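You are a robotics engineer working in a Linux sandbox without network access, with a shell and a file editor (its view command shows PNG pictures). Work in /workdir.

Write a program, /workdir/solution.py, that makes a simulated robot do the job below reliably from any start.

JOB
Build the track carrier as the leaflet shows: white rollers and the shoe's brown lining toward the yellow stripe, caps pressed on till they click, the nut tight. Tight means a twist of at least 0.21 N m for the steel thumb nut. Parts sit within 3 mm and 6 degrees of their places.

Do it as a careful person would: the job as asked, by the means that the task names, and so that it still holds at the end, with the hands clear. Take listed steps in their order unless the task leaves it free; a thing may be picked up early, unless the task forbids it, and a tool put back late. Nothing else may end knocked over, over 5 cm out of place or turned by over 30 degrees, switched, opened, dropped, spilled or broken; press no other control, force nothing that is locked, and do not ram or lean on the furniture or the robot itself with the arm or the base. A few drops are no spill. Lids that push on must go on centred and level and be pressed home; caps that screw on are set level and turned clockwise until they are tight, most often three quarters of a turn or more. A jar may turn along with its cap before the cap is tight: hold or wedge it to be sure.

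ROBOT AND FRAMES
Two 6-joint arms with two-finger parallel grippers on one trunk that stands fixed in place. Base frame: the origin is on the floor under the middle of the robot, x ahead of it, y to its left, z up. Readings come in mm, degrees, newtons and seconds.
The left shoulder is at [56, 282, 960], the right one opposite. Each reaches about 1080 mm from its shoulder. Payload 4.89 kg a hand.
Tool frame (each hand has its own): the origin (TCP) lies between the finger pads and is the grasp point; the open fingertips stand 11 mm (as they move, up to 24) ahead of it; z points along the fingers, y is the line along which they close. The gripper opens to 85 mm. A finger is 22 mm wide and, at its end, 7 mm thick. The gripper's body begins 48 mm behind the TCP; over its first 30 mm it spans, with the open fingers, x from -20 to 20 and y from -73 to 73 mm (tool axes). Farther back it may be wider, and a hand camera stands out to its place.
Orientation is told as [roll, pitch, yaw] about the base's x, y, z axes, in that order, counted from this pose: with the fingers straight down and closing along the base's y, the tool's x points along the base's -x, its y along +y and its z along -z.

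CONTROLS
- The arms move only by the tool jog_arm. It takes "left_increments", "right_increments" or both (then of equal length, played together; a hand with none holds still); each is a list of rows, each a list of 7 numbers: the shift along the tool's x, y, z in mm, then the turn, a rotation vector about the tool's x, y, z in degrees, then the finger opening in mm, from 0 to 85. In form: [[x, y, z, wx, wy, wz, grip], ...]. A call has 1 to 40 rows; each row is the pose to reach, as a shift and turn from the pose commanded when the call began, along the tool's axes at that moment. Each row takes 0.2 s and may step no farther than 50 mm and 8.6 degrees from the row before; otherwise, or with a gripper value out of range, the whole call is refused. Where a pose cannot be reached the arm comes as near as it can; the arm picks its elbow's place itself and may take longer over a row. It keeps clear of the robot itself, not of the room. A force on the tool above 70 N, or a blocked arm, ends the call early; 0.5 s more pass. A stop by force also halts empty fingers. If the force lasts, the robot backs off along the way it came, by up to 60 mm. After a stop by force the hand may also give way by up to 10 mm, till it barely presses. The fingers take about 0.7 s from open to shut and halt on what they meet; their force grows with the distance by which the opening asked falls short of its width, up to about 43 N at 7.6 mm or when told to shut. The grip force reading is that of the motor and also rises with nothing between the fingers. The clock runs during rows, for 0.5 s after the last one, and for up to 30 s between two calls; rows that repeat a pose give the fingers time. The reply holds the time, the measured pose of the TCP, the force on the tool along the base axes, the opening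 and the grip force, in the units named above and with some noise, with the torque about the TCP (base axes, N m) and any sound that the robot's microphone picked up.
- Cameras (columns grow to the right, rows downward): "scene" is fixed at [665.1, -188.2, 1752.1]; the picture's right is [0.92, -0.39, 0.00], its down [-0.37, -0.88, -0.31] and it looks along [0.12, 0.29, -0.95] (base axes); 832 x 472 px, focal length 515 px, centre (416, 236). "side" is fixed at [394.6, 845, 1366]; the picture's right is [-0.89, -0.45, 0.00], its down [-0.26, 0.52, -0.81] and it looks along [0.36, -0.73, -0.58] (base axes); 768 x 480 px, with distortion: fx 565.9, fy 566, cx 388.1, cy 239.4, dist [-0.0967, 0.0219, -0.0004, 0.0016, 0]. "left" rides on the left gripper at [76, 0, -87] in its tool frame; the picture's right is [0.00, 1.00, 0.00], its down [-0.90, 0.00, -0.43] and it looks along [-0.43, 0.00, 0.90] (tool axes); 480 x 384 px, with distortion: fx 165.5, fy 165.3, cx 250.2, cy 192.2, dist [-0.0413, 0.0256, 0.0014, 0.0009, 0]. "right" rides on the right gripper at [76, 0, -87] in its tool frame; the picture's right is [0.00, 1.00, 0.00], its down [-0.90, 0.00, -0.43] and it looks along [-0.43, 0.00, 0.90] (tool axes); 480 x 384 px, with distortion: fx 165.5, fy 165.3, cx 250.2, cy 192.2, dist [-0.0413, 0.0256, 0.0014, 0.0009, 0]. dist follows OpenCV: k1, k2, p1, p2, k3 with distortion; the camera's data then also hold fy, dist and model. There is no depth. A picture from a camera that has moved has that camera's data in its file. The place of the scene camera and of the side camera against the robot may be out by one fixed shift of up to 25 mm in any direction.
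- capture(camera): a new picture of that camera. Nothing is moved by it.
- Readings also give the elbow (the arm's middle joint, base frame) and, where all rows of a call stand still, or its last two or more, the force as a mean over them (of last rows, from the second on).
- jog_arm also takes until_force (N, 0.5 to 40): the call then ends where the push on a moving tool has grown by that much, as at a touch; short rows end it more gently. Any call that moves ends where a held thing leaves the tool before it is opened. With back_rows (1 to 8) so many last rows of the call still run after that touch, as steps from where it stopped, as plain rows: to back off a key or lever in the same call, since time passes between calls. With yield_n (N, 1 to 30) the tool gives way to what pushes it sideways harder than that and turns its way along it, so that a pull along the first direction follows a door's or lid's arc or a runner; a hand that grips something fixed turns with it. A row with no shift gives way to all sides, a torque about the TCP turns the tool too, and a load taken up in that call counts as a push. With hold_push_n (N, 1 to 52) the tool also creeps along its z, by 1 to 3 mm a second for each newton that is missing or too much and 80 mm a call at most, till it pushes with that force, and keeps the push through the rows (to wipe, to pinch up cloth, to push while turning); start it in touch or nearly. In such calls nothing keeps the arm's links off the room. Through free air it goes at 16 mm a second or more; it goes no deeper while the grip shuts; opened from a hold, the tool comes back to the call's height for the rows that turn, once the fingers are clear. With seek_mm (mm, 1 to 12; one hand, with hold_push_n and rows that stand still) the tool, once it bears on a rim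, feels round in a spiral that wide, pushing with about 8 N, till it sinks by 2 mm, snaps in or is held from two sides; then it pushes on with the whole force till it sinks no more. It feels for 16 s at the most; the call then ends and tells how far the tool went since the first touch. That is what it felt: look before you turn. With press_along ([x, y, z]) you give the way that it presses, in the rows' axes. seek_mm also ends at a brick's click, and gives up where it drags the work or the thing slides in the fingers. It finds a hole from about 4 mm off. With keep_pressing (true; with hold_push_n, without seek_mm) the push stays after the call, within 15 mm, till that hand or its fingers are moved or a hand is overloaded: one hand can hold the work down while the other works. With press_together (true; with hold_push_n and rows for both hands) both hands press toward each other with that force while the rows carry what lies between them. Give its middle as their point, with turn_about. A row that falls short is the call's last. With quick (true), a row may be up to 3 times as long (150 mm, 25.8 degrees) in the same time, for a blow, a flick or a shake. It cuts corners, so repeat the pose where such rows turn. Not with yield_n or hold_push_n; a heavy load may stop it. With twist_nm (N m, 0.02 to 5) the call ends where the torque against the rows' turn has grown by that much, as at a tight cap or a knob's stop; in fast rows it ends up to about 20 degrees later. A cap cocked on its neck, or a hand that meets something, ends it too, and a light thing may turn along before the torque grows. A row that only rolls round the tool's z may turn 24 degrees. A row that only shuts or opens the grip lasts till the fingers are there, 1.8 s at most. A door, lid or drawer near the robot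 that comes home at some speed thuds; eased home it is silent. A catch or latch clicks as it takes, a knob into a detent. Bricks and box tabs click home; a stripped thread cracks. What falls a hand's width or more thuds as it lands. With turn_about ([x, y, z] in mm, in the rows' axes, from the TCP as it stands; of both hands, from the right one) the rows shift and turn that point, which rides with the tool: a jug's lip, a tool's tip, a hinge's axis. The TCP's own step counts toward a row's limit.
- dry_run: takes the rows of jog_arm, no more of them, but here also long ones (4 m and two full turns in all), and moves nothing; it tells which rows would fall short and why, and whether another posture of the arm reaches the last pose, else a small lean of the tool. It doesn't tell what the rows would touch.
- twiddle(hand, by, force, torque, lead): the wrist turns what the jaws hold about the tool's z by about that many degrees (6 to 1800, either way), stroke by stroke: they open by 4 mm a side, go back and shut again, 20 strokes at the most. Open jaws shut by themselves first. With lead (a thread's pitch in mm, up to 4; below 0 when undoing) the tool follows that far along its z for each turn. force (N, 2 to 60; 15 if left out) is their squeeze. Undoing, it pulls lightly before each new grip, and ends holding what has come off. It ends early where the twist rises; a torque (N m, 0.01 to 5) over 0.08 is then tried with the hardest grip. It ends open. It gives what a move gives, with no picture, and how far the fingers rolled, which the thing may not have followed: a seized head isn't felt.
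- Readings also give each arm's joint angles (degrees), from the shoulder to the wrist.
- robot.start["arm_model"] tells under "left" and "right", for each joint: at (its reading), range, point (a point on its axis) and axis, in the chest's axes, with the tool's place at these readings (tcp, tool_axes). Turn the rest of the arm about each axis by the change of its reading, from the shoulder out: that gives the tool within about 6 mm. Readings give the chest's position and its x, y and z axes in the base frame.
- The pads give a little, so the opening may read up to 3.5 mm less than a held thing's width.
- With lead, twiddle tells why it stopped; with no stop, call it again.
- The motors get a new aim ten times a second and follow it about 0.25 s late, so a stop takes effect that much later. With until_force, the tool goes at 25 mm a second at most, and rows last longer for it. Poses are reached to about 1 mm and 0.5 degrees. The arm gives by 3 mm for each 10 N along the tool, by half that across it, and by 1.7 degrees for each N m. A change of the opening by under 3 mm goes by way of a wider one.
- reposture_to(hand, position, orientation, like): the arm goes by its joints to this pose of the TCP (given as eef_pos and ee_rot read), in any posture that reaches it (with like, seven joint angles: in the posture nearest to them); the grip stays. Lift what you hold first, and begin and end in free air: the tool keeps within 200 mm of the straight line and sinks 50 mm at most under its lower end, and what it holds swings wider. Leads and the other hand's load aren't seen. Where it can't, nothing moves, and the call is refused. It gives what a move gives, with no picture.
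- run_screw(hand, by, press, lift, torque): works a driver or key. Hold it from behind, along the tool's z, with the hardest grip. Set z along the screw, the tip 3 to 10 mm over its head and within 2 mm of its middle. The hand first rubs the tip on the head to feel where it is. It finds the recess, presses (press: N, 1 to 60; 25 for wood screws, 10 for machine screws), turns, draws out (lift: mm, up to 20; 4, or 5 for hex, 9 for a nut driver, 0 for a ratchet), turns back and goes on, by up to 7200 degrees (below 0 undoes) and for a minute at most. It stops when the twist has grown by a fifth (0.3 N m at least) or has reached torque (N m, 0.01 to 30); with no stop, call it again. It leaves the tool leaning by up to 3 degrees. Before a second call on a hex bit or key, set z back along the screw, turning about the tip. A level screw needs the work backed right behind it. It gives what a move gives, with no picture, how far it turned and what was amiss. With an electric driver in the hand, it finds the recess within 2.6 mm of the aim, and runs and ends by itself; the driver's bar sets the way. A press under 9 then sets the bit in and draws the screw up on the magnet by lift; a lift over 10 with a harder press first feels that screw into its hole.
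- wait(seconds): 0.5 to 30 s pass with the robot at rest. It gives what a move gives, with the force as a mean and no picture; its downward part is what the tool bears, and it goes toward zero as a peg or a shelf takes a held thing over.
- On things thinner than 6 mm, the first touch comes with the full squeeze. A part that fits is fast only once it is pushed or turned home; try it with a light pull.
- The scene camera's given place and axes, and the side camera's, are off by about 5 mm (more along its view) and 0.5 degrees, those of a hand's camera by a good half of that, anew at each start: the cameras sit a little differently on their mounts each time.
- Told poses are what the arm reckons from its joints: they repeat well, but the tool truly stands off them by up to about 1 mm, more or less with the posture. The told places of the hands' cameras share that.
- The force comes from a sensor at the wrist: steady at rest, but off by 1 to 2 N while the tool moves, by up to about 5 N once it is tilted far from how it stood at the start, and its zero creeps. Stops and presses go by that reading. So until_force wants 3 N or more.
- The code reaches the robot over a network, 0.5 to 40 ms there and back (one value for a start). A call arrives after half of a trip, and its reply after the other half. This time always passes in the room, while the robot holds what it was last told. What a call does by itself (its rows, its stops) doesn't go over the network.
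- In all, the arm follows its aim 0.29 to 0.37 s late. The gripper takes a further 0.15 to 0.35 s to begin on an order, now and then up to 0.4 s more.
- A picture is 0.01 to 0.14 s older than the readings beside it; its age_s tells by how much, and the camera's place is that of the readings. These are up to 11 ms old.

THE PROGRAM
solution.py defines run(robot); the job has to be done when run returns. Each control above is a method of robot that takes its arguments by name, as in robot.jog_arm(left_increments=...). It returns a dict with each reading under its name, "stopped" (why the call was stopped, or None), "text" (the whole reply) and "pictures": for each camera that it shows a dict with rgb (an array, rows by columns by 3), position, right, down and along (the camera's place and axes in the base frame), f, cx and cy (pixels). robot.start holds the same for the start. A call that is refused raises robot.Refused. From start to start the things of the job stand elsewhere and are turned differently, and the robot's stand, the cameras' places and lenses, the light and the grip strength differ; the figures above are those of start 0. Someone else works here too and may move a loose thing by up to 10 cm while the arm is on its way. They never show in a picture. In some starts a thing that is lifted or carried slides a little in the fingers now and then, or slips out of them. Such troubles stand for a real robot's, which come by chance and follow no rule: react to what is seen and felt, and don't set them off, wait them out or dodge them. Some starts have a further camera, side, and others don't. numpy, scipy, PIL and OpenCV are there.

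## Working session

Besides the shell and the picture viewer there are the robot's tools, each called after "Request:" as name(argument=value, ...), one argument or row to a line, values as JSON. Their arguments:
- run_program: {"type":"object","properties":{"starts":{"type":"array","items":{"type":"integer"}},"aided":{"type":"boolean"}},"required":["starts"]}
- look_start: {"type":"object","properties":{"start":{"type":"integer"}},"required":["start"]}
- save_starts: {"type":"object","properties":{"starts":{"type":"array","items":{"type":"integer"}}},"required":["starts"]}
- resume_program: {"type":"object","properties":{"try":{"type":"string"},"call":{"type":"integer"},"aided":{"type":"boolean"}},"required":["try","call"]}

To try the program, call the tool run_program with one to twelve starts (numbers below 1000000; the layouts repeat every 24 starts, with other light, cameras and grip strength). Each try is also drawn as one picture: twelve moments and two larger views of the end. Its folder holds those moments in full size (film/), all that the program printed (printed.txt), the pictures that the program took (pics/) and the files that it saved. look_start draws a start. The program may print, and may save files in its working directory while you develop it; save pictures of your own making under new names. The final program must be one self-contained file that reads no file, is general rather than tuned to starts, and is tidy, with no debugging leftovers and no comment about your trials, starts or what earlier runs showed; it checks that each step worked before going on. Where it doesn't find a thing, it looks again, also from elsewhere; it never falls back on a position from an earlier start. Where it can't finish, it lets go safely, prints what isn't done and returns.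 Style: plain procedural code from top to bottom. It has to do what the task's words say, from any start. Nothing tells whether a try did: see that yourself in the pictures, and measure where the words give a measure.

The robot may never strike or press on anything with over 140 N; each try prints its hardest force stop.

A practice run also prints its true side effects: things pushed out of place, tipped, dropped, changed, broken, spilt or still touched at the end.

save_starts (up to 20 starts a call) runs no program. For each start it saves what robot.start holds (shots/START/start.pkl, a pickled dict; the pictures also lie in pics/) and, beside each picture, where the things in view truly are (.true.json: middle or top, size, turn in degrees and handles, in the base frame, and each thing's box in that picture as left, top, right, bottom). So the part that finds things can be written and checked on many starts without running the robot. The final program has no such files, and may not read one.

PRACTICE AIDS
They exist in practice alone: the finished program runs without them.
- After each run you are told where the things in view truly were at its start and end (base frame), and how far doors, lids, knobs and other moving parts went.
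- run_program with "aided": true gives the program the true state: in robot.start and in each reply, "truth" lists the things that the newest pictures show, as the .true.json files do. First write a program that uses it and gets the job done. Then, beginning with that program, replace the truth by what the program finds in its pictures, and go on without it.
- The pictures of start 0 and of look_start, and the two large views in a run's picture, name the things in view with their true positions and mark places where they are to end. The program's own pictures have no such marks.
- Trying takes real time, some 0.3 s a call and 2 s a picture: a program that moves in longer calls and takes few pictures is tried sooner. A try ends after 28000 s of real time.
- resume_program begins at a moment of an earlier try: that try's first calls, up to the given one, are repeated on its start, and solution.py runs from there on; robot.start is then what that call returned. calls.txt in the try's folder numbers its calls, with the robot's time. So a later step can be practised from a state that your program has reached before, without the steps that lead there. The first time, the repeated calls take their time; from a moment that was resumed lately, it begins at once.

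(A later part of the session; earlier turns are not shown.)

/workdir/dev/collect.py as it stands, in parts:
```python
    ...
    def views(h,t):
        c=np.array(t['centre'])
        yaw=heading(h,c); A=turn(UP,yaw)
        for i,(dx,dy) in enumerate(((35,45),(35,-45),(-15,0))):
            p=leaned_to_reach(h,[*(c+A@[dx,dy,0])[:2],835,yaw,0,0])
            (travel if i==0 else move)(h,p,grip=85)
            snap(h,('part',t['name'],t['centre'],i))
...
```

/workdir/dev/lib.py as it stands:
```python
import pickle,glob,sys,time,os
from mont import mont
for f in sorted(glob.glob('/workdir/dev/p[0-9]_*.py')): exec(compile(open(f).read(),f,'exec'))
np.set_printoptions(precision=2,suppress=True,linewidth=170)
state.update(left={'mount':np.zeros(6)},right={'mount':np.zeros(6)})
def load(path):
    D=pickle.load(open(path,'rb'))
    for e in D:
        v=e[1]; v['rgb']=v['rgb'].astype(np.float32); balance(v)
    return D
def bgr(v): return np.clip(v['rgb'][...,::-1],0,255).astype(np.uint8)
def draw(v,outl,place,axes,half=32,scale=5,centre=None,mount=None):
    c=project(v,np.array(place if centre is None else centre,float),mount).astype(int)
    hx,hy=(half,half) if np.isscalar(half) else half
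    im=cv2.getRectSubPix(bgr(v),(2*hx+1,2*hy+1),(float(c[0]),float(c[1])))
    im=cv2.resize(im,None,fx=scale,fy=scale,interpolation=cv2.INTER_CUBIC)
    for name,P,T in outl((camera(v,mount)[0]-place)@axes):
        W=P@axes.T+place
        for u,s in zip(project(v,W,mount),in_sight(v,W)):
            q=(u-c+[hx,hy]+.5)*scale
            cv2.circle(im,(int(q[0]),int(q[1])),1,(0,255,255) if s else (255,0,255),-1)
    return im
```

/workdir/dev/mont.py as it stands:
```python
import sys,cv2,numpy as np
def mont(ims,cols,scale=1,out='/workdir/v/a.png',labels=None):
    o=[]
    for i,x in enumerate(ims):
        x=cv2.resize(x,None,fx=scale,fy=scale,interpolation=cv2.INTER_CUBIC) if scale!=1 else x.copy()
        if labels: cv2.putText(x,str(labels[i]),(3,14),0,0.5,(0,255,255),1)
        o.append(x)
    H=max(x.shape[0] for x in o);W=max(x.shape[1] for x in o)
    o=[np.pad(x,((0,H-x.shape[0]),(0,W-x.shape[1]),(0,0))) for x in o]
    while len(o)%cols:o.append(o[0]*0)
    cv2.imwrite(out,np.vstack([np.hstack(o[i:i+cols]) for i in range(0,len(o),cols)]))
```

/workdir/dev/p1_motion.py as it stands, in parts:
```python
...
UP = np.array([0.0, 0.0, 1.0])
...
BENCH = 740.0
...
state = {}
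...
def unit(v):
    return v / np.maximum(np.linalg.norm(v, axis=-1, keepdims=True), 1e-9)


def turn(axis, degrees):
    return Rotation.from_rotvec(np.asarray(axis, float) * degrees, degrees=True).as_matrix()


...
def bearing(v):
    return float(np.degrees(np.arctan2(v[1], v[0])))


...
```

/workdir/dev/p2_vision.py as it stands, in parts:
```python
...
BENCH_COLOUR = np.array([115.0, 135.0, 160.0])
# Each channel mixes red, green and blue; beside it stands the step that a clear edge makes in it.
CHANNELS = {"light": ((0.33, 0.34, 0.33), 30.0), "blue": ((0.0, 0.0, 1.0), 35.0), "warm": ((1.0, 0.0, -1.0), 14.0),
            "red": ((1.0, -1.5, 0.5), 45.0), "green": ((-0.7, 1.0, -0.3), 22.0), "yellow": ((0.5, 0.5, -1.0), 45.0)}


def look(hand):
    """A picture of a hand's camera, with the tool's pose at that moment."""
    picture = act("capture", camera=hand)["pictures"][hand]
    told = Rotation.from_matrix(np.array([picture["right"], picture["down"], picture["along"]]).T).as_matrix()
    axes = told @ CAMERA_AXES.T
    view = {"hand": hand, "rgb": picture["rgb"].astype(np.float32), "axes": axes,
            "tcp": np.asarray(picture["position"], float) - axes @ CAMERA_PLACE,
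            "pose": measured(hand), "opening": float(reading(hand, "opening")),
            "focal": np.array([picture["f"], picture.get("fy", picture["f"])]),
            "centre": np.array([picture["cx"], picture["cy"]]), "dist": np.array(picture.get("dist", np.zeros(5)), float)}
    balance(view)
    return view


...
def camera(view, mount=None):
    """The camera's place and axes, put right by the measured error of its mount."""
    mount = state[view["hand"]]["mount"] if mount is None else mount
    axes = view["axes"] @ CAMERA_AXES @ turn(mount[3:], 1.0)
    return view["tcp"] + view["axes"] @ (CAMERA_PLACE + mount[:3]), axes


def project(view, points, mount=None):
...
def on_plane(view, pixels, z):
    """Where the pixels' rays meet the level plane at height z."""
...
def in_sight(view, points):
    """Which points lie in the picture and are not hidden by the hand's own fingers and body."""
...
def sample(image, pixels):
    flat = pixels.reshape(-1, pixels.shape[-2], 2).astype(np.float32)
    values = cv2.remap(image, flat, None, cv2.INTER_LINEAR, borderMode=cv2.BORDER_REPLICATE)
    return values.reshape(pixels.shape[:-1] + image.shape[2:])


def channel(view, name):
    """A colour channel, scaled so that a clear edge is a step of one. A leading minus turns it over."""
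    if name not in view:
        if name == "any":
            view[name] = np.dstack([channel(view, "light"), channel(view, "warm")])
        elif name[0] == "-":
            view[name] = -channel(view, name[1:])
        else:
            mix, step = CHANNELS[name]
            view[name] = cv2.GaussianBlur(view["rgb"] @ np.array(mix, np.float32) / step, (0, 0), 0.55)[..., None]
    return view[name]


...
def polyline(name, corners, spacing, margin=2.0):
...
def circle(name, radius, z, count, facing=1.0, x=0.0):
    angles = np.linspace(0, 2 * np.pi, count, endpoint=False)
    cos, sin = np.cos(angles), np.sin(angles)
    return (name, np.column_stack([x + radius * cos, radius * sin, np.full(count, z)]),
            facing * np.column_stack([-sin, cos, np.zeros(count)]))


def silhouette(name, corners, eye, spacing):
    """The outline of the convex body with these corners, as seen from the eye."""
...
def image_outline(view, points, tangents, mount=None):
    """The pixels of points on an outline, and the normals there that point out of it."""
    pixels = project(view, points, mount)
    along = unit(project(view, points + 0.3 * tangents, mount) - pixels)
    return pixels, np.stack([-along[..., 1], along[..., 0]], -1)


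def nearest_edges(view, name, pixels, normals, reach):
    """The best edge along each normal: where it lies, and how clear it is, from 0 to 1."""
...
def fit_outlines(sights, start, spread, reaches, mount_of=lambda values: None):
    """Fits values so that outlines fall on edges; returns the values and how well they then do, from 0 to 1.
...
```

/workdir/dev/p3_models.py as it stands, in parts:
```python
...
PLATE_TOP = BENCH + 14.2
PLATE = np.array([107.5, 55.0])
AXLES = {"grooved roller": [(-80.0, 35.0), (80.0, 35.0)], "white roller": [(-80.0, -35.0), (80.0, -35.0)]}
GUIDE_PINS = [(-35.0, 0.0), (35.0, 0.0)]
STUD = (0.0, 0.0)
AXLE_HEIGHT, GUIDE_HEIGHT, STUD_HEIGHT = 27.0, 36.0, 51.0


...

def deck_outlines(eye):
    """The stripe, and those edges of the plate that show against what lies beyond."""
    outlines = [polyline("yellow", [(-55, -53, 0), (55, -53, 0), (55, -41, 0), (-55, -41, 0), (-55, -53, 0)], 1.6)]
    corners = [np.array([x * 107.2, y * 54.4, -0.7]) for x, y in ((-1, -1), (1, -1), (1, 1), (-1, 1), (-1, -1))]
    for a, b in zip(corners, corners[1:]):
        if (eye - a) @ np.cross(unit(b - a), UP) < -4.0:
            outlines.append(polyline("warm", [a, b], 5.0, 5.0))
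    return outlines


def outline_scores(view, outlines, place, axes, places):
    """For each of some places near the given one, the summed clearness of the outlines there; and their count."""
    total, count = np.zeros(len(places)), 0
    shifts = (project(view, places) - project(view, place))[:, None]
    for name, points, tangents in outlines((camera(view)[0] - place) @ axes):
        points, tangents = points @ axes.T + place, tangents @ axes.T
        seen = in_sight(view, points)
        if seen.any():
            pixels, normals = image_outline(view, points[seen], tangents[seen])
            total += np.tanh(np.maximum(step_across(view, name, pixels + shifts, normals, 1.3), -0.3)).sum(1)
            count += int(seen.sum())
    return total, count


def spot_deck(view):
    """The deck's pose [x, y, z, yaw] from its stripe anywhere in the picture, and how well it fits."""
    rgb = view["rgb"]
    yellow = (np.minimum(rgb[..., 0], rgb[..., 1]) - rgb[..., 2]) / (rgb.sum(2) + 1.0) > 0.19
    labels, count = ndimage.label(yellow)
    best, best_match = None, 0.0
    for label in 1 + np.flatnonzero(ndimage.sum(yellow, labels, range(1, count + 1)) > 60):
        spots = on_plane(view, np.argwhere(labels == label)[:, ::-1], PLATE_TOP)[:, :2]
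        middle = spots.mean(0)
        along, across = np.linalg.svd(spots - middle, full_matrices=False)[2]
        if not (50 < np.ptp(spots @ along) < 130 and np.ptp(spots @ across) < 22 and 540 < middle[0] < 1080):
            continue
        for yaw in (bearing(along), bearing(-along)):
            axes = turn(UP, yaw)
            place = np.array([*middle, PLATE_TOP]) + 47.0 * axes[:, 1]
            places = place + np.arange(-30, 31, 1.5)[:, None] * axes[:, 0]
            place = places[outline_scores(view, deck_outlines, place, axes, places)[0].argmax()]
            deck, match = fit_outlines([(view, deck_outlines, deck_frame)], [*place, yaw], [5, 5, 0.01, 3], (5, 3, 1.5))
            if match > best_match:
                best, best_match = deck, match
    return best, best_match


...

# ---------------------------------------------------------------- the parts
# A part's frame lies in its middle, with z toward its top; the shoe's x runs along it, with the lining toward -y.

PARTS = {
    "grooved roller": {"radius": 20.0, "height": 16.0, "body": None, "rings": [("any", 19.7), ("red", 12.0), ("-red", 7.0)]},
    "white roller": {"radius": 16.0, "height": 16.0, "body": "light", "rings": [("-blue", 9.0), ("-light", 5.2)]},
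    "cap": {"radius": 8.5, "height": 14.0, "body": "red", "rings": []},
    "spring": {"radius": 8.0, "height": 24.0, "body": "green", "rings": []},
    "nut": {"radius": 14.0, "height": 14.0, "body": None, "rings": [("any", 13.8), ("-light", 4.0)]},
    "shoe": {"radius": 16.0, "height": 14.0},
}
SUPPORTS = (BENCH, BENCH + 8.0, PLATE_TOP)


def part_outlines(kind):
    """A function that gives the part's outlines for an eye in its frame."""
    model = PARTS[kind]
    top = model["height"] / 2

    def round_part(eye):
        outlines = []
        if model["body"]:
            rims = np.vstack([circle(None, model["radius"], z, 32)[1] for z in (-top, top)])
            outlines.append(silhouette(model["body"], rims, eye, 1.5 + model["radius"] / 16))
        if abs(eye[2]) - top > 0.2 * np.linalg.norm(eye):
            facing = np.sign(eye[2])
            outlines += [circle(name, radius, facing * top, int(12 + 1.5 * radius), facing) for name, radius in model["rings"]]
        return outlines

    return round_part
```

View /workdir/v/a.png

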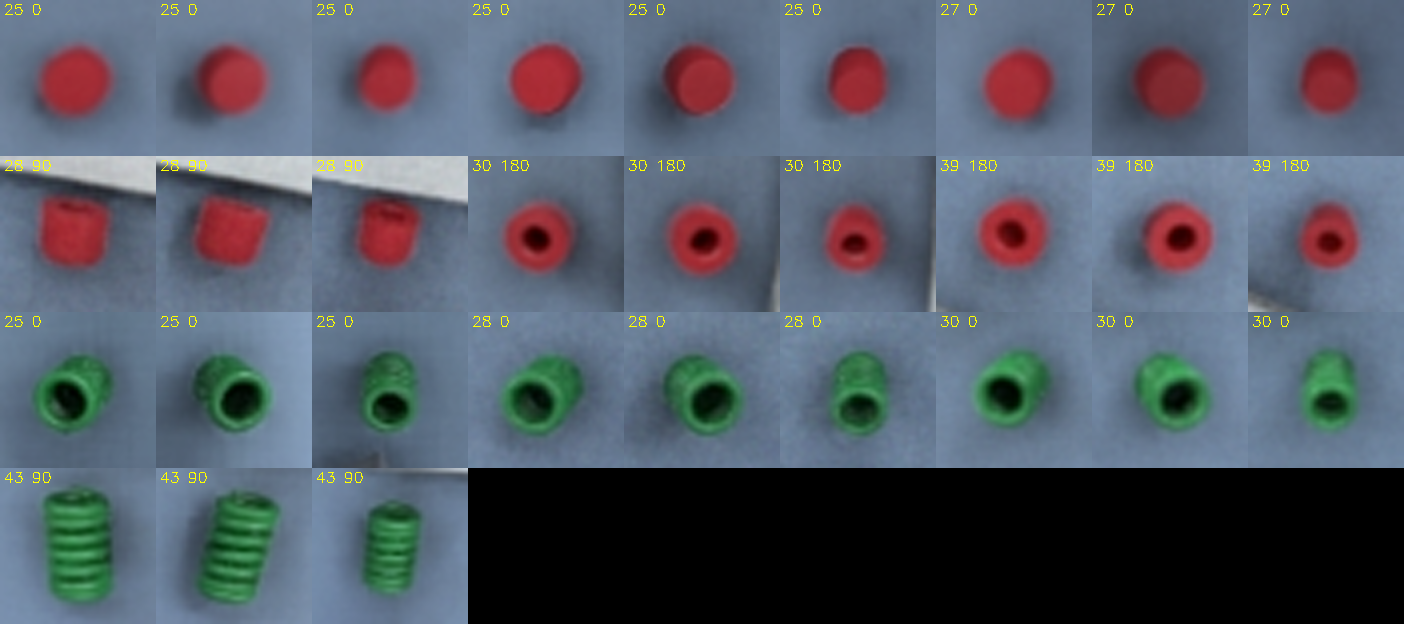

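```bash
cd /workdir/dev; cat > g4.py <<'EOF'
exec(open('lib.py').read())
G=pickle.load(open('groups.pkl','rb'))
def rims(pr): return np.vstack([circle(None,r,z,32)[1] for r,z in pr])
for kind,name,prof,x0 in (('cap','red',lambda q:[(q[0],-7),(q[1],q[3]),(q[2],7)],[8,8,6.5,5]),('spring','green',lambda q:[(q[1],-12),(q[0],-10.5),(q[0],10.5),(q[2],12)],[7.8,6.5,6.5]),('white roller','light',lambda q:[(q[1],-8),(q[0],-7),(q[0],7),(q[2],8)],[16,15,15])):
    E=[]
    for s,k,tr,V in G:
        if k!=kind or tr['tilt'] not in (0,180): continue
        A=np.diag([1,1,1.]) if tr['tilt']==0 else np.diag([1,-1,-1.])
        for v in V: v['rgb']=v['rgb'].astype(np.float32)
        state[V[0]['hand']]['mount']=V[0]['mount']
        f=lambda eye:[silhouette(name,rims(prof(x0)),eye,1.5)]
        x,m=fit_outlines([(v,f,lambda x:(x,A)) for v in V],tr['centre'],[5,5,.01],(4,2,1.5))
        e=[]
        for v in V:
            n,P,T=f((camera(v)[0]-x)@A)[0]; px,nr=image_outline(v,P@A.T+x,T@A.T); ed,cl=nearest_edges(v,n,px,nr,2.5); e.append((v,ed,nr,cl))
        E.append((np.array(tr['centre']),x,A,e))
    def res(z):
        q=z[:len(x0)]; out=[]; R=rims(prof(q))
        for i,(c,x,A,e) in enumerate(E):
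            p=c+[*z[len(x0)+2*i:len(x0)+2*i+2],0]
            for v,ed,nr,cl in e: out.append(((project(v,R@A.T+p,v['mount'])@nr.T).max(0)-(ed*nr).sum(1))*cl)
            out.append((p-c)[:2]*.8)
        return np.concatenate(out)
    r=least_squares(res,np.r_[x0,np.zeros(2*len(E))],loss='soft_l1',f_scale=.4,max_nfev=15)
    d=r.x[len(x0):].reshape(-1,2)
    print(kind,len(E),r.x[:len(x0)],'rms',np.sqrt(np.mean(r.fun**2)).round(2),'xy',d.mean(0),d.std(0))
    if kind!='cap':
      for rr,nm in ((4.7,'-light'),(9,'-blue')):
        o=[]
        for (c,x,A,e),dd in zip(E,d):
            p=c+[*dd,0]
            for v,*_ in e:
                state[v['hand']]['mount']=v['mount']
                n,P,T=circle(nm,rr,PARTS[kind]['height']/2,24); px,nr=image_outline(v,P+p,T); ed,cl=nearest_edges(v,n,px,nr,2.5)
                q=(on_plane(v,ed,p[2]+P[0,2])-p)[:,:2]; u=unit((camera(v)[0]-p)[:2])
                a=np.column_stack([np.ones(24),unit(P[:,:2])@u]); o.append([*np.linalg.lstsq(a*cl[:,None],np.linalg.norm(q,axis=1)*cl,rcond=None)[0],cl.mean()])
        print('  ring',nm,np.median(o,0),np.std(o,0))
EOF
time python3 g4.py
```

```text
cap 31 [7.84 8.16 7.09 3.74] rms 0.31 xy [-0.23 -0.51] [0.85 0.63]
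spring 14 [6.92 3.44 7.5 ] rms 0.25 xy [-0.45 -0.16] [0.73 0.6 ]
  ring -light [4.82 0.3  0.89] [0.29 0.39 0.06]
  ring -blue [8.5  1.31 0.28] [0.98 1.49 0.17]
white roller 15 [15.9   5.66 12.78] rms 0.42 xy [-0.18 -0.06] [0.63 0.8 ]
  ring -light [4.45 0.48 0.96] [0.2  0.37 0.08]
  ring -blue [ 8.88 -0.17  0.99] [0.06 0.24 0.02]
real	0m9.353s
user	0m11.271s
sys	0m0.710s
```

```bash
cd /workdir/dev; python3 - <<'EOF'
s=open('p3_models.py').read()
s=s.replace('''PLATE = np.array([107.5, 55.0])
AXLES = {"grooved roller": [(-80.0, 35.0), (80.0, 35.0)], "white roller": [(-80.0, -35.0), (80.0, -35.0)]}
GUIDE_PINS = [(-35.0, 0.0), (35.0, 0.0)]
STUD = (0.0, 0.0)
AXLE_HEIGHT, GUIDE_HEIGHT, STUD_HEIGHT = 27.0, 36.0, 51.0
''','''STRIPE = -46.1
FAR_AXLES = [(-80.0, 34.0), (80.0, 34.0)]
STRIPE_AXLES = [(-80.0, -34.0), (80.0, -34.0)]
GUIDE_PINS = [(-35.0, 0.0), (35.0, 0.0)]
STUD = (0.0, 0.0)
PIN_HEIGHT = {**dict.fromkeys(FAR_AXLES + STRIPE_AXLES, 27.0), **dict.fromkeys(GUIDE_PINS, 36.0), STUD: 51.0}
''')
old=s[s.index("def deck_outlines"):s.index("def outline_scores")]
s=s.replace(old,'''def rectangle(left, right, near, far, z):
    return np.array([(left, near, z), (right, near, z), (right, far, z), (left, far, z), (left, near, z)], float)


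def deck_outlines(eye):
    """The stripe, and those edges of the plate that show against what lies beyond."""
    outlines = [polyline("yellow", rectangle(-54.9, 54.9, STRIPE - 5.9, STRIPE + 5.9, 0.0), 1.6)]
    corners = rectangle(-107.2, 107.2, -54.9, 55.2, -0.7)
    edges = [(corners[0], corners[0] + [48, 0, 0]), (corners[1] - [48, 0, 0], corners[1]), *zip(corners[1:], corners[2:])]
    return outlines + [polyline("warm", [a, b], 3.5, 4.0) for a, b in edges if (eye - a) @ np.cross(unit(b - a), UP) < -4.0]


''')
s=s.replace("+ 47.0 * axes[:, 1]","- STRIPE * axes[:, 1]")
s=s[:s.index("# ---------------------------------------------------------------- the parts")]
s+='''# ---------------------------------------------------------------- the parts
# A part's frame lies in the middle of its bore, with z toward its top. The shoe's x runs along it, with the
# lining toward -y. Rims (radius, z) span the body; rings (channel, radius, z) show on the top and the bottom.

GROOVED_RINGS = [("any", 19.7, 8.0), ("red", 12.0, 8.0), ("-red", 7.0, 8.0)]
WHITE_RINGS = [("any", 15.7, 8.0), ("-blue", 8.9, 8.0), ("-light", 4.5, 8.0)]
PARTS = {
    "grooved roller": {"width": 40.0, "height": 16.0, "colour": "any", "rims": [(20.0, -8.0), (20.0, 8.0)],
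                       "top": GROOVED_RINGS, "bottom": GROOVED_RINGS},
    "white roller": {"width": 32.0, "height": 16.0, "colour": "any", "rims": [(16.0, -8.0), (16.0, 8.0)],
                     "top": WHITE_RINGS, "bottom": WHITE_RINGS},
    "cap": {"width": 16.6, "height": 14.0, "colour": "red", "rims": [(7.85, -7.0), (8.15, 3.7), (7.1, 7.0)],
            "top": [], "bottom": [("-light", 3.7, 7.0)]},
    "spring": {"width": 15.6, "height": 24.0, "colour": "green", "rims": [(5.8, -11.6), (7.1, -10.0), (7.3, 12.0)],
               "top": [("-light", 4.8, 12.0)], "bottom": [("-light", 4.8, 12.0)]},
    "shoe": {"width": 32.0, "height": 14.0},
    "nut": {"width": 28.0, "height": 14.0, "colour": "any", "rims": [(7.0, -7.0), (14.0, -3.0), (14.0, 7.0)],
            "top": [("any", 13.8, 7.0), ("-light", 4.0, 7.0)],
            "bottom": [("any", 13.8, 3.0), ("any", 7.0, 7.0), ("-light", 4.0, 7.0)]},
}
ONE_WAY_UP = ("cap", "nut")
LINING = 4.0
SUPPORTS = (BENCH, BENCH + 8.0, PLATE_TOP)


def shoe_outlines(eye):
    """The black body's ends and back, the line where the lining meets it, and the lining's outer edge."""
    corners = rectangle(-52.0, 52.0, -14.0, 14.0, 7.0)
    outlines = [polyline("-light", [a, b] - 14.0 * UP * ((eye - a) @ np.cross(b - a, UP) > 0), spacing, 4.0)
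                for a, b, spacing in zip(corners[1:], corners[2:], (1.2, 3.0, 1.2))]
    lining = rectangle(-48.0, 48.0, -14.0 - LINING, -14.0, 7.0)
    return outlines + [polyline("warm", lining[2:4], 3.0), polyline("warm", lining[:2] - 14.0 * UP * (eye[1] < -18.0), 5.0)]


def part_outlines(kind):
    """A function that gives the part's outlines for an eye in its frame."""
    model = PARTS[kind]

    def round_part(eye):
        facing = np.sign(eye[2])
        steepness = (abs(eye[2]) - model["height"] / 2) / np.linalg.norm(eye)
        rings = model["top" if facing > 0 else "bottom"] if steepness > 0.3 else []
        outlines = [circle(name, radius, facing * z, int(14 + 1.5 * radius), facing) for name, radius, z in rings]
        if model["colour"] != "any" or not rings:
            rims = np.vstack([circle(None, radius, z, 24)[1] for radius, z in model["rims"]])
            outlines.append(silhouette(model["colour"], rims, eye, 1.5 + model["width"] / 32))
        return outlines

    return shoe_outlines if kind == "shoe" else round_part


def underside(kind, axis):
    """How far below its middle a part with this axis reaches."""
    model = PARTS[kind]
    rims = model.get("rims", [(model["width"] / 2, z * model["height"] / 2) for z in (-1, 1)])
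    return max(radius * np.hypot(axis[0], axis[1]) - z * axis[2] for radius, z in rims)


def tilt(axes):
    return float(np.degrees(np.arccos(np.clip(axes[2, 2], -1.0, 1.0))))


def postures(kind, supports):
    """The ways that a part may rest: its axes, the height of its middle, and how loose that height and its turn are."""
    if kind == "shoe":
        return [(turn(UP, yaw), z + 7.0, [0.3, 0.01, 0.01, 6.0]) for yaw in range(0, 360, 6) for z in supports]
    flat = [(turn([1, 0, 0], angle), [0.3, 0.01, 0.01, 0.01]) for angle in ((0, 180) if kind in ONE_WAY_UP else (0,))]
    lying = [(turn(UP, yaw) @ turn([1, 0, 0], 90), [0.3, 0.01, 0.01, 10.0]) for yaw in range(0, 360, 20)]
    leaning = [(turn(UP, yaw) @ turn([1, 0, 0], angle), [2.0, 8.0, 8.0, 8.0]) for yaw in range(0, 360, 30) for angle in (20, 42)]
    return ([(axes, z + underside(kind, axes[:, 2]), loose) for axes, loose in flat + lying for z in supports]
            + [(axes, supports[0] + underside(kind, axes[:, 2]), loose) for axes, loose in leaning])


def fit_part(kind, views, place, axes, spread, reaches=(4, 2, 1.5)):
    """Fits a part's place and turn, starting from the given ones."""
    def frame(values):
        return values[:3], turn(values[3:], 1.0) @ axes

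    values, match = fit_outlines([(view, part_outlines(kind), frame) for view in views], [*place, 0, 0, 0], spread, reaches)
    return {"kind": kind, "place": values[:3], "axes": frame(values)[1], "match": match}


def bore_darkness(part, views, end):
    """How much darker the middle of one end of a cap is than the rest of that end, where it shows best."""
    darkness = [0.0]
    middle = part["place"] + 6.5 * end * part["axes"][:, 2]
    for view in views:
        if unit(camera(view)[0] - middle) @ part["axes"][:, 2] * end > 0.15:
            bore, wall = (sample(view["rgb"], project(view, middle + circle(None, radius, 0.0, 12)[1] @ part["axes"].T))[:, 0]
                          for radius in (1.2, 6.0))
            darkness.append(1.0 - bore.mean() / max(np.median(wall), 1.0))
    return max(darkness)


def lining_redness(part, views, side):
    """How red the strip along one side of the shoe's body is."""
    strip = polyline(None, [(-45.0, 16.0 * side, 6.0), (45.0, 16.0 * side, 6.0)], 3.0)[1] @ part["axes"].T + part["place"]
    colours = np.vstack([sample(view["rgb"], project(view, strip))[in_sight(view, strip)] for view in views])
    return float(np.median(colours[:, 0] / (colours.sum(1) + 20.0))) if len(colours) else 0.0


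def recognise(kind, views, near, supports):
    """The pose in which a part of this kind near the given point best explains the views."""
    outlines = part_outlines(kind)
    grid = np.array([(x, y, 0.0) for x in np.arange(-12, 12.1, 1.5) for y in np.arange(-12, 12.1, 1.5)])
    guesses = []
    for axes, z, loose in postures(kind, supports):
        place = np.array([near[0], near[1], z])
        totals, counts = zip(*(outline_scores(view, outlines, place, axes, place + grid) for view in views))
        scores = sum(totals) / max(sum(counts), 30)
        guesses.append((scores.max(), place + grid[scores.argmax()], axes, loose))
    guesses.sort(key=lambda guess: -guess[0])
    upright = [guess for guess in guesses[5:] if tilt(guess[2]) < 1.0][:1]
    fits = [fit_part(kind, views, place, axes, [4.0, 4.0, *loose]) for _, place, axes, loose in guesses[:5] + upright]
    part = max(fits, key=lambda fit: fit["match"] + 0.04 * (tilt(fit["axes"]) < 1.0) + 0.03 * (abs(tilt(fit["axes"]) % 90 - 45) > 44))
    if kind == "cap" and bore_darkness(part, views, 1) > max(0.25, bore_darkness(part, views, -1)):
        part["axes"] = part["axes"] @ turn([1, 0, 0], 180)
    if kind == "shoe" and lining_redness(part, views, 1) > lining_redness(part, views, -1):
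        part = fit_part(kind, views, part["place"], part["axes"] @ turn(UP, 180), [4.0, 4.0, 0.3, 0.01, 0.01, 3.0])
    return part
'''
open('p3_models.py','w').write(s)
EOF
cat > t6.py <<'EOF'
exec(open('lib.py').read())
G=pickle.load(open('groups.pkl','rb')); R={}; rng=np.random.default_rng(0); t0=time.time()
for s,k,tr,V in G:
    if len(sys.argv)>1 and k not in sys.argv[1:]: continue
    for v in V: v['rgb']=v['rgb'].astype(np.float32)
    state[V[0]['hand']]['mount']=V[0]['mount']
    p=recognise(k,V,np.array(tr['centre'])+rng.uniform(-7,7,3),SUPPORTS[:2])
    c=p['place']+(p['axes']@[0,-2,0] if k=='shoe' else 0); d=c-tr['centre']; tl=tilt(p['axes'])
    R.setdefault(k,[]).append([*d,p['match']])
    if tr['tilt']>0 or tl>1 or np.abs(d).max()>2.3 or p['match']<.45 or k=='shoe': print(s,k,tr['centre'],'tilt',tr['tilt'],round(tl),d,round(p['match'],2),'yaw',tr['yaw'],round(bearing(p['axes'][:,0]),1) if k=='shoe' else round(bearing(p['axes'][:,2])), [round(bore_darkness(p,V,e),2) for e in (1,-1)] if k=='cap' else [round(lining_redness(p,V,e),2) for e in (1,-1)] if k=='shoe' else '')
for k in R: print(k,len(R[k]),np.mean(R[k],0),np.std(R[k],0),np.min(R[k],0)[3].round(2))
print(time.time()-t0)
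EOF
python3 t6.py
```

```text
25 shoe [652.0, 65.0, 747.0] tilt 0 0 [ 0.64 -0.35 -0.32] 0.87 yaw -41.0 -41.5 [0.26, 0.41]
25 nut [945.0, 50.0, 752.0] tilt 45 45 [-0.23 -0.69 -0.72] 0.59 yaw -99.0 2 
27 grooved roller [965.0, 346.0, 753.0] tilt 17 16 [ 0.77 -0.08  0.21] 0.62 yaw 154.0 -5 
27 white roller [831.0, 504.0, 753.0] tilt 19 17 [ 0.87 -1.28 -0.42] 0.78 yaw 155.0 87 
27 shoe [686.0, 354.0, 747.0] tilt 0 0 [ 1.4  -0.4  -0.34] 0.8 yaw -136.0 -136.3 [0.26, 0.41]
28 cap [865.0, -131.0, 748.0] tilt 90 90 [-1.14 -1.37  0.21] 0.69 yaw 90.0 -179 [np.float32(0.01), 0.0]
28 shoe [625.0, 7.0, 747.0] tilt 0 0 [-0.31 -0.73 -0.92] 0.7 yaw 153.0 152.8 [0.26, 0.4]
30 cap [851.0, -239.0, 747.0] tilt 180 180 [-0.3  -1.58  4.6 ] 0.78 yaw -117.0 -105 [0.0, np.float32(0.5)]
30 shoe [898.0, 247.0, 747.0] tilt 0 0 [-0.28 -0.59 -0.43] 0.88 yaw -101.0 -101.3 [0.26, 0.43]
39 cap [667.0, -82.0, 747.0] tilt 180 180 [-1.38 -0.12  4.72] 0.72 yaw -86.0 -26 [0.0, np.float32(0.61)]
39 grooved roller [704.0, 313.0, 754.0] tilt 18 19 [-0.31  1.   -0.25] 0.74 yaw -118.0 -173 
39 shoe [689.0, 80.0, 747.0] tilt 0 0 [-0.45  0.08 -0.36] 0.78 yaw -90.0 -89.8 [0.26, 0.41]
43 spring [940.0, -215.0, 748.0] tilt 90 90 [-0.67 -0.21  2.39] 0.65 yaw -92.0 178 
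43 shoe [690.0, 170.0, 747.0] tilt 0 0 [-1.02 -0.42 -0.4 ] 0.84 yaw 27.0 26.8 [0.24, 0.4]
46 shoe [672.0, 127.0, 747.0] tilt 0 0 [ 1.37  1.42 -0.77] 0.74 yaw -96.0 -95.7 [0.26, 0.41]
46 nut [686.0, -15.0, 751.0] tilt 41 41 [ 1.22  0.8  -0.71] 0.8 yaw 99.0 -179 
47 cap [866.0, -106.0, 747.0] tilt 180 180 [ 0.48 -1.29  4.93] 0.65 yaw -166.0 -119 [0.0, np.float32(0.58)]
47 shoe [666.0, 32.0, 747.0] tilt 0 0 [-0.74  0.01  0.54] 0.81 yaw -73.0 -72.8 [0.26, 0.42]
cap 32 [-0.42 -0.58  0.69  0.79] [0.87 0.64 1.46 0.07] 0.59
grooved roller 16 [-0.18  0.04 -0.07  0.71] [0.69 0.78 0.25 0.05] 0.62
white roller 16 [-0.19 -0.18 -0.24  0.79] [0.69 0.83 0.38 0.06] 0.67
spring 15 [-0.64 -0.18  0.48  0.73] [0.81 0.59 0.91 0.05] 0.65
shoe 8 [ 0.08 -0.12 -0.38  0.8 ] [0.88 0.64 0.4  0.06] 0.7
nut 8 [ 0.02 -0.4   0.02  0.75] [0.74 0.74 0.69 0.09] 0.59
52.02319097518921
```

```bash
cd /workdir/dev; python3 - <<'EOF'
s=open('p2_vision.py').read()
old=s[s.index("# Each channel mixes"):s.index("def look(")]
s=s.replace(old,'''# Each channel mixes red, green and blue; beside it stands the step that a clear edge makes in it.
CHANNELS = {"light": ((0.33, 0.34, 0.33), 30.0), "blue": ((0.0, 0.0, 1.0), 35.0), "warm": ((1.0, 0.0, -1.0), 14.0),
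            "orange": ((1.0, -1.5, 0.5), 45.0), "yellow": ((0.5, 0.5, -1.0), 45.0),
            "red": ((1.0, -1.5, 0.5), 75.0), "green": ((-0.7, 1.0, -0.3), 38.0)}
SHADE_FREE = ("red", "green")


''')
s=s.replace('''            view[name] = cv2.GaussianBlur(view["rgb"] @ np.array(mix, np.float32) / step, (0, 0), 0.55)[..., None]
''','''            image = view["rgb"] @ np.array(mix, np.float32) / step
            if name in SHADE_FREE:
                image *= 400.0 / (view["rgb"].sum(2) + 20.0)
            view[name] = cv2.GaussianBlur(image, (0, 0), 0.55)[..., None]
''')
open('p2_vision.py','w').write(s)
s=open('p3_models.py').read()
s=s.replace('("red", 12.0, 8.0), ("-red", 7.0, 8.0)','("orange", 12.0, 8.0), ("-orange", 7.0, 8.0)')
open('p3_models.py','w').write(s)
EOF
sed -i "s/,('white roller','light'.*\[16,15,15\]))/)/" g4.py; python3 g4.py
```

```text
cap 31 [7.65 8.05 6.64 3.1 ] rms 0.31 xy [-0.05 -0.53] [0.85 0.59]
spring 14 [ 7.22 -4.16  0.33] rms 0.38 xy [-0.07 -0.26] [0.68 0.58]
  ring -light [4.83 0.53 0.88] [0.28 0.44 0.07]
  ring -blue [8.28 1.5  0.28] [0.98 1.63 0.18]
```

```bash
cd /workdir/dev; cat > g5.py <<'EOF'
exec(open('lib.py').read())
G=pickle.load(open('groups.pkl','rb'))
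ims=[]
for kind,r,h in (('cap',8.4,7),('spring',8,12)):
    L=[g for g in G if g[1]==kind]
    L=[g for g in L if g[2]['tilt']==0][1:9:6]+[g for g in L if g[2]['tilt']==180][:1]
    for s,k,tr,V in L:
        for v in V: v['rgb']=v['rgb'].astype(np.float32)
        state[V[0]['hand']]['mount']=V[0]['mount']
        p=fit_part(kind,V,np.array(tr['centre']),turn([1,0,0],tr['tilt']),[4,4,.001,.001,.001,.001])
        for v in V[1:]:
            ims.append(draw(v,lambda e:[circle(0,r,h,28),circle(0,r,-h,28)],p['place'],np.eye(3),half=16,scale=9))
mont(ims,4)
EOF
python3 g5.py
```

```text
(no output)
```

View /workdir/v/a.png

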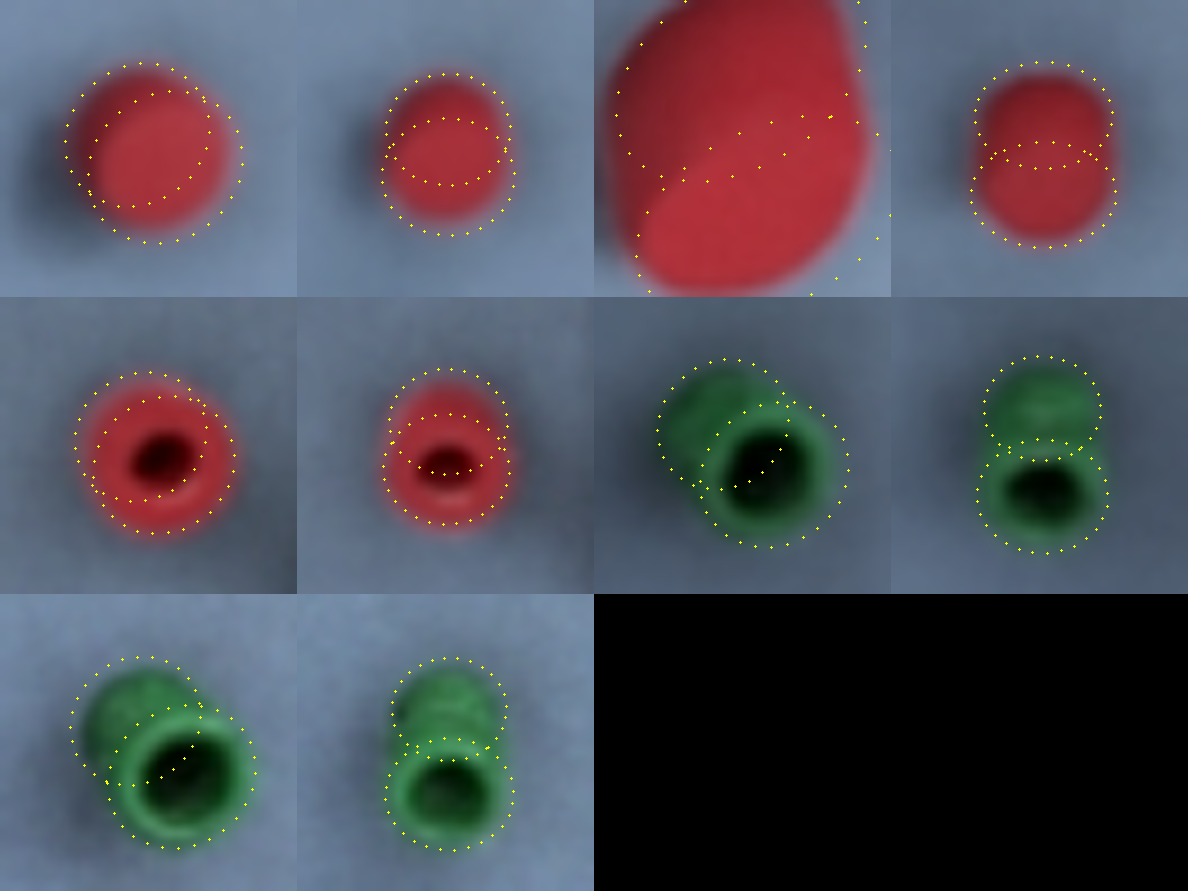

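```bash
cd /workdir/dev; python3 - <<'EOF'
s=open('p2_vision.py').read()
old=s[s.index("# Each channel mixes"):s.index("def look(")]
s=s.replace(old,'''# Each channel mixes red, green and blue; beside it stands the step that a clear edge makes in it.
CHANNELS = {"light": ((0.33, 0.34, 0.33), 30.0), "blue": ((0.0, 0.0, 1.0), 35.0), "warm": ((1.0, 0.0, -1.0), 14.0),
            "red": ((1.0, -1.5, 0.5), 45.0), "green": ((-0.7, 1.0, -0.3), 22.0), "yellow": ((0.5, 0.5, -1.0), 45.0)}


''')
old=s[s.index('            image = view["rgb"] @ np.array(mix'):s.index("    return view[name]")]
s=s.replace(old,'''            view[name] = cv2.GaussianBlur(view["rgb"] @ np.array(mix, np.float32) / step, (0, 0), 0.55)[..., None]
''')
open('p2_vision.py','w').write(s)
s=open('p3_models.py').read()
s=s.replace('("orange", 12.0, 8.0), ("-orange", 7.0, 8.0)','("red", 12.0, 8.0), ("-red", 7.0, 8.0)')
s=s.replace('''"rims": [(7.85, -7.0), (8.15, 3.7), (7.1, 7.0)],
            "top": [], "bottom": [("-light", 3.7, 7.0)]},''','''"rims": [(7.85, -7.0), (8.15, 3.7), (7.1, 7.0)],
            "top": [], "bottom": []},''')
s=s.replace('''[(turn(UP, yaw), z + 7.0, [0.3, 0.01''','''[(turn(UP, yaw), z + 7.0, [0.05, 0.01''')
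s=s.replace('''[0.3, 0.01, 0.01, 0.01]) for angle in ((0, 180) if kind in ONE_WAY_UP else (0,))]''','''[0.05, 0.01, 0.01, 0.01]) for angle in ((0, 180) if kind == "nut" else (0,))]''')
s=s.replace("[0.3, 0.01, 0.01, 10.0]","[0.05, 0.01, 0.01, 10.0]").replace("[4.0, 4.0, 0.3, 0.01, 0.01, 3.0]","[4.0, 4.0, 0.05, 0.01, 0.01, 3.0]")
old=s[s.index("def bore_darkness"):s.index("def lining_redness")]
s=s.replace(old,'''def openness(part, views, end):
    """Above zero where this end of a cap shows a dark bore, below zero where it shows none, zero where it is not seen."""
    votes = []
    for view in views:
        facing = unit(camera(view)[0] - part["place"]) @ part["axes"][:, 2] * end
        if facing > 0.3:
            bore, wall = (sample(view["rgb"], project(view, part["place"] + points @ part["axes"].T))[:, 0] for points in (
                np.vstack([circle(None, 1.3, z * end, 6)[1] for z in (4.5, 6.0, 7.5)]), circle(None, 6.0, 6.0 * end, 18)[1]))
            votes.append((facing, 0.72 - np.percentile(bore, 15) / max(np.percentile(wall, 70), 1.0)))
    return max(votes)[1] if votes else 0.0


''')
s=s.replace("bore_darkness(part, views, 1) > max(0.25, bore_darkness(part, views, -1))","openness(part, views, 1) > openness(part, views, -1)")
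open('p3_models.py','w').write(s)
EOF
sed -i 's/round(bore_darkness(p,V,e),2)/round(float(openness(p,V,e)),2)/; s/or k==.shoe.: print/or (k=="cap" and openness(p,V,1)>-.12): print/' t6.py; python3 t6.py cap spring
python3 - <<'EOF'
exec(open('/workdir/dev/lib.py').read())
G=pickle.load(open('groups.pkl','rb')); C={}
for s,k,tr,V in G:
    if tr['tilt']: continue
    for v in V:
        state[v['hand']]['mount']=v['mount']; c=np.array(tr['centre'])+[0,0,PARTS[k]['height']/2]
        for nm,r in {'cap':[('cap',4)],'spring':[('spring',6)],'grooved roller':[('ring',9.5),('steel',16)],'white roller':[('white',12.5),('brass',7)],'nut':[('nut',9)],'shoe':[('shoe',9)]}[k]:
            C.setdefault(nm,[]).append(np.median(sample(v['rgb'].astype(np.float32),project(v,c+circle(0,r,0,16)[1])),0))
for k,c in C.items():
    c=np.array(c); S=c.sum(1); f=np.column_stack([S/3,c[:,0]/S,c[:,1]/S,c[:,2]/S])
    print(k,*[np.percentile(f[:,i],[1,50,99]).round(2) for i in range(4)])
EOF
```

```text
28 cap [865.0, -131.0, 748.0] tilt 90 90 [-0.65 -1.35  0.15] 0.74 yaw 90.0 179 [-0.12, 0.0]
30 cap [851.0, -239.0, 747.0] tilt 180 177 [-0.26 -1.58  4.46] 0.8 yaw -117.0 -110 [0.0, 0.44]
39 cap [667.0, -82.0, 747.0] tilt 180 172 [-1.42 -0.06  4.87] 0.71 yaw -86.0 33 [0.0, 0.44]
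43 spring [940.0, -215.0, 748.0] tilt 90 90 [-0.69 -0.21  2.4 ] 0.64 yaw -92.0 178 
47 cap [866.0, -106.0, 747.0] tilt 180 172 [ 0.72 -1.33  4.65] 0.72 yaw -166.0 -104 [0.0, 0.43]
cap 32 [-0.37 -0.58  0.6   0.79] [0.87 0.64 1.44 0.07] 0.59
spring 15 [-0.64 -0.18  0.48  0.73] [0.81 0.59 0.92 0.05] 0.64
19.56853938102722
cap [ 71.83  89.74 102.51] [0.57 0.62 0.64] [0.16 0.18 0.2 ] [0.2  0.21 0.23]
ring [ 87.88 103.16 116.48] [0.5  0.58 0.63] [0.24 0.25 0.27] [0.13 0.17 0.23]
steel [ 80.02 107.79 129.69] [0.32 0.33 0.34] [0.33 0.33 0.34] [0.33 0.34 0.35]
white [169.06 203.15 232.44] [0.31 0.32 0.33] [0.33 0.33 0.34] [0.34 0.35 0.36]
brass [ 92.14 113.54 145.95] [0.35 0.37 0.39] [0.34 0.34 0.35] [0.26 0.29 0.32]
spring [64.67 82.14 93.74] [0.21 0.23 0.25] [0.43 0.46 0.49] [0.29 0.31 0.33]
shoe [26.51 31.1  45.68] [0.32 0.32 0.33] [0.32 0.33 0.33] [0.34 0.35 0.36]
nut [ 82.5  103.89 134.42] [0.32 0.33 0.34] [0.33 0.33 0.34] [0.32 0.34 0.35]
```

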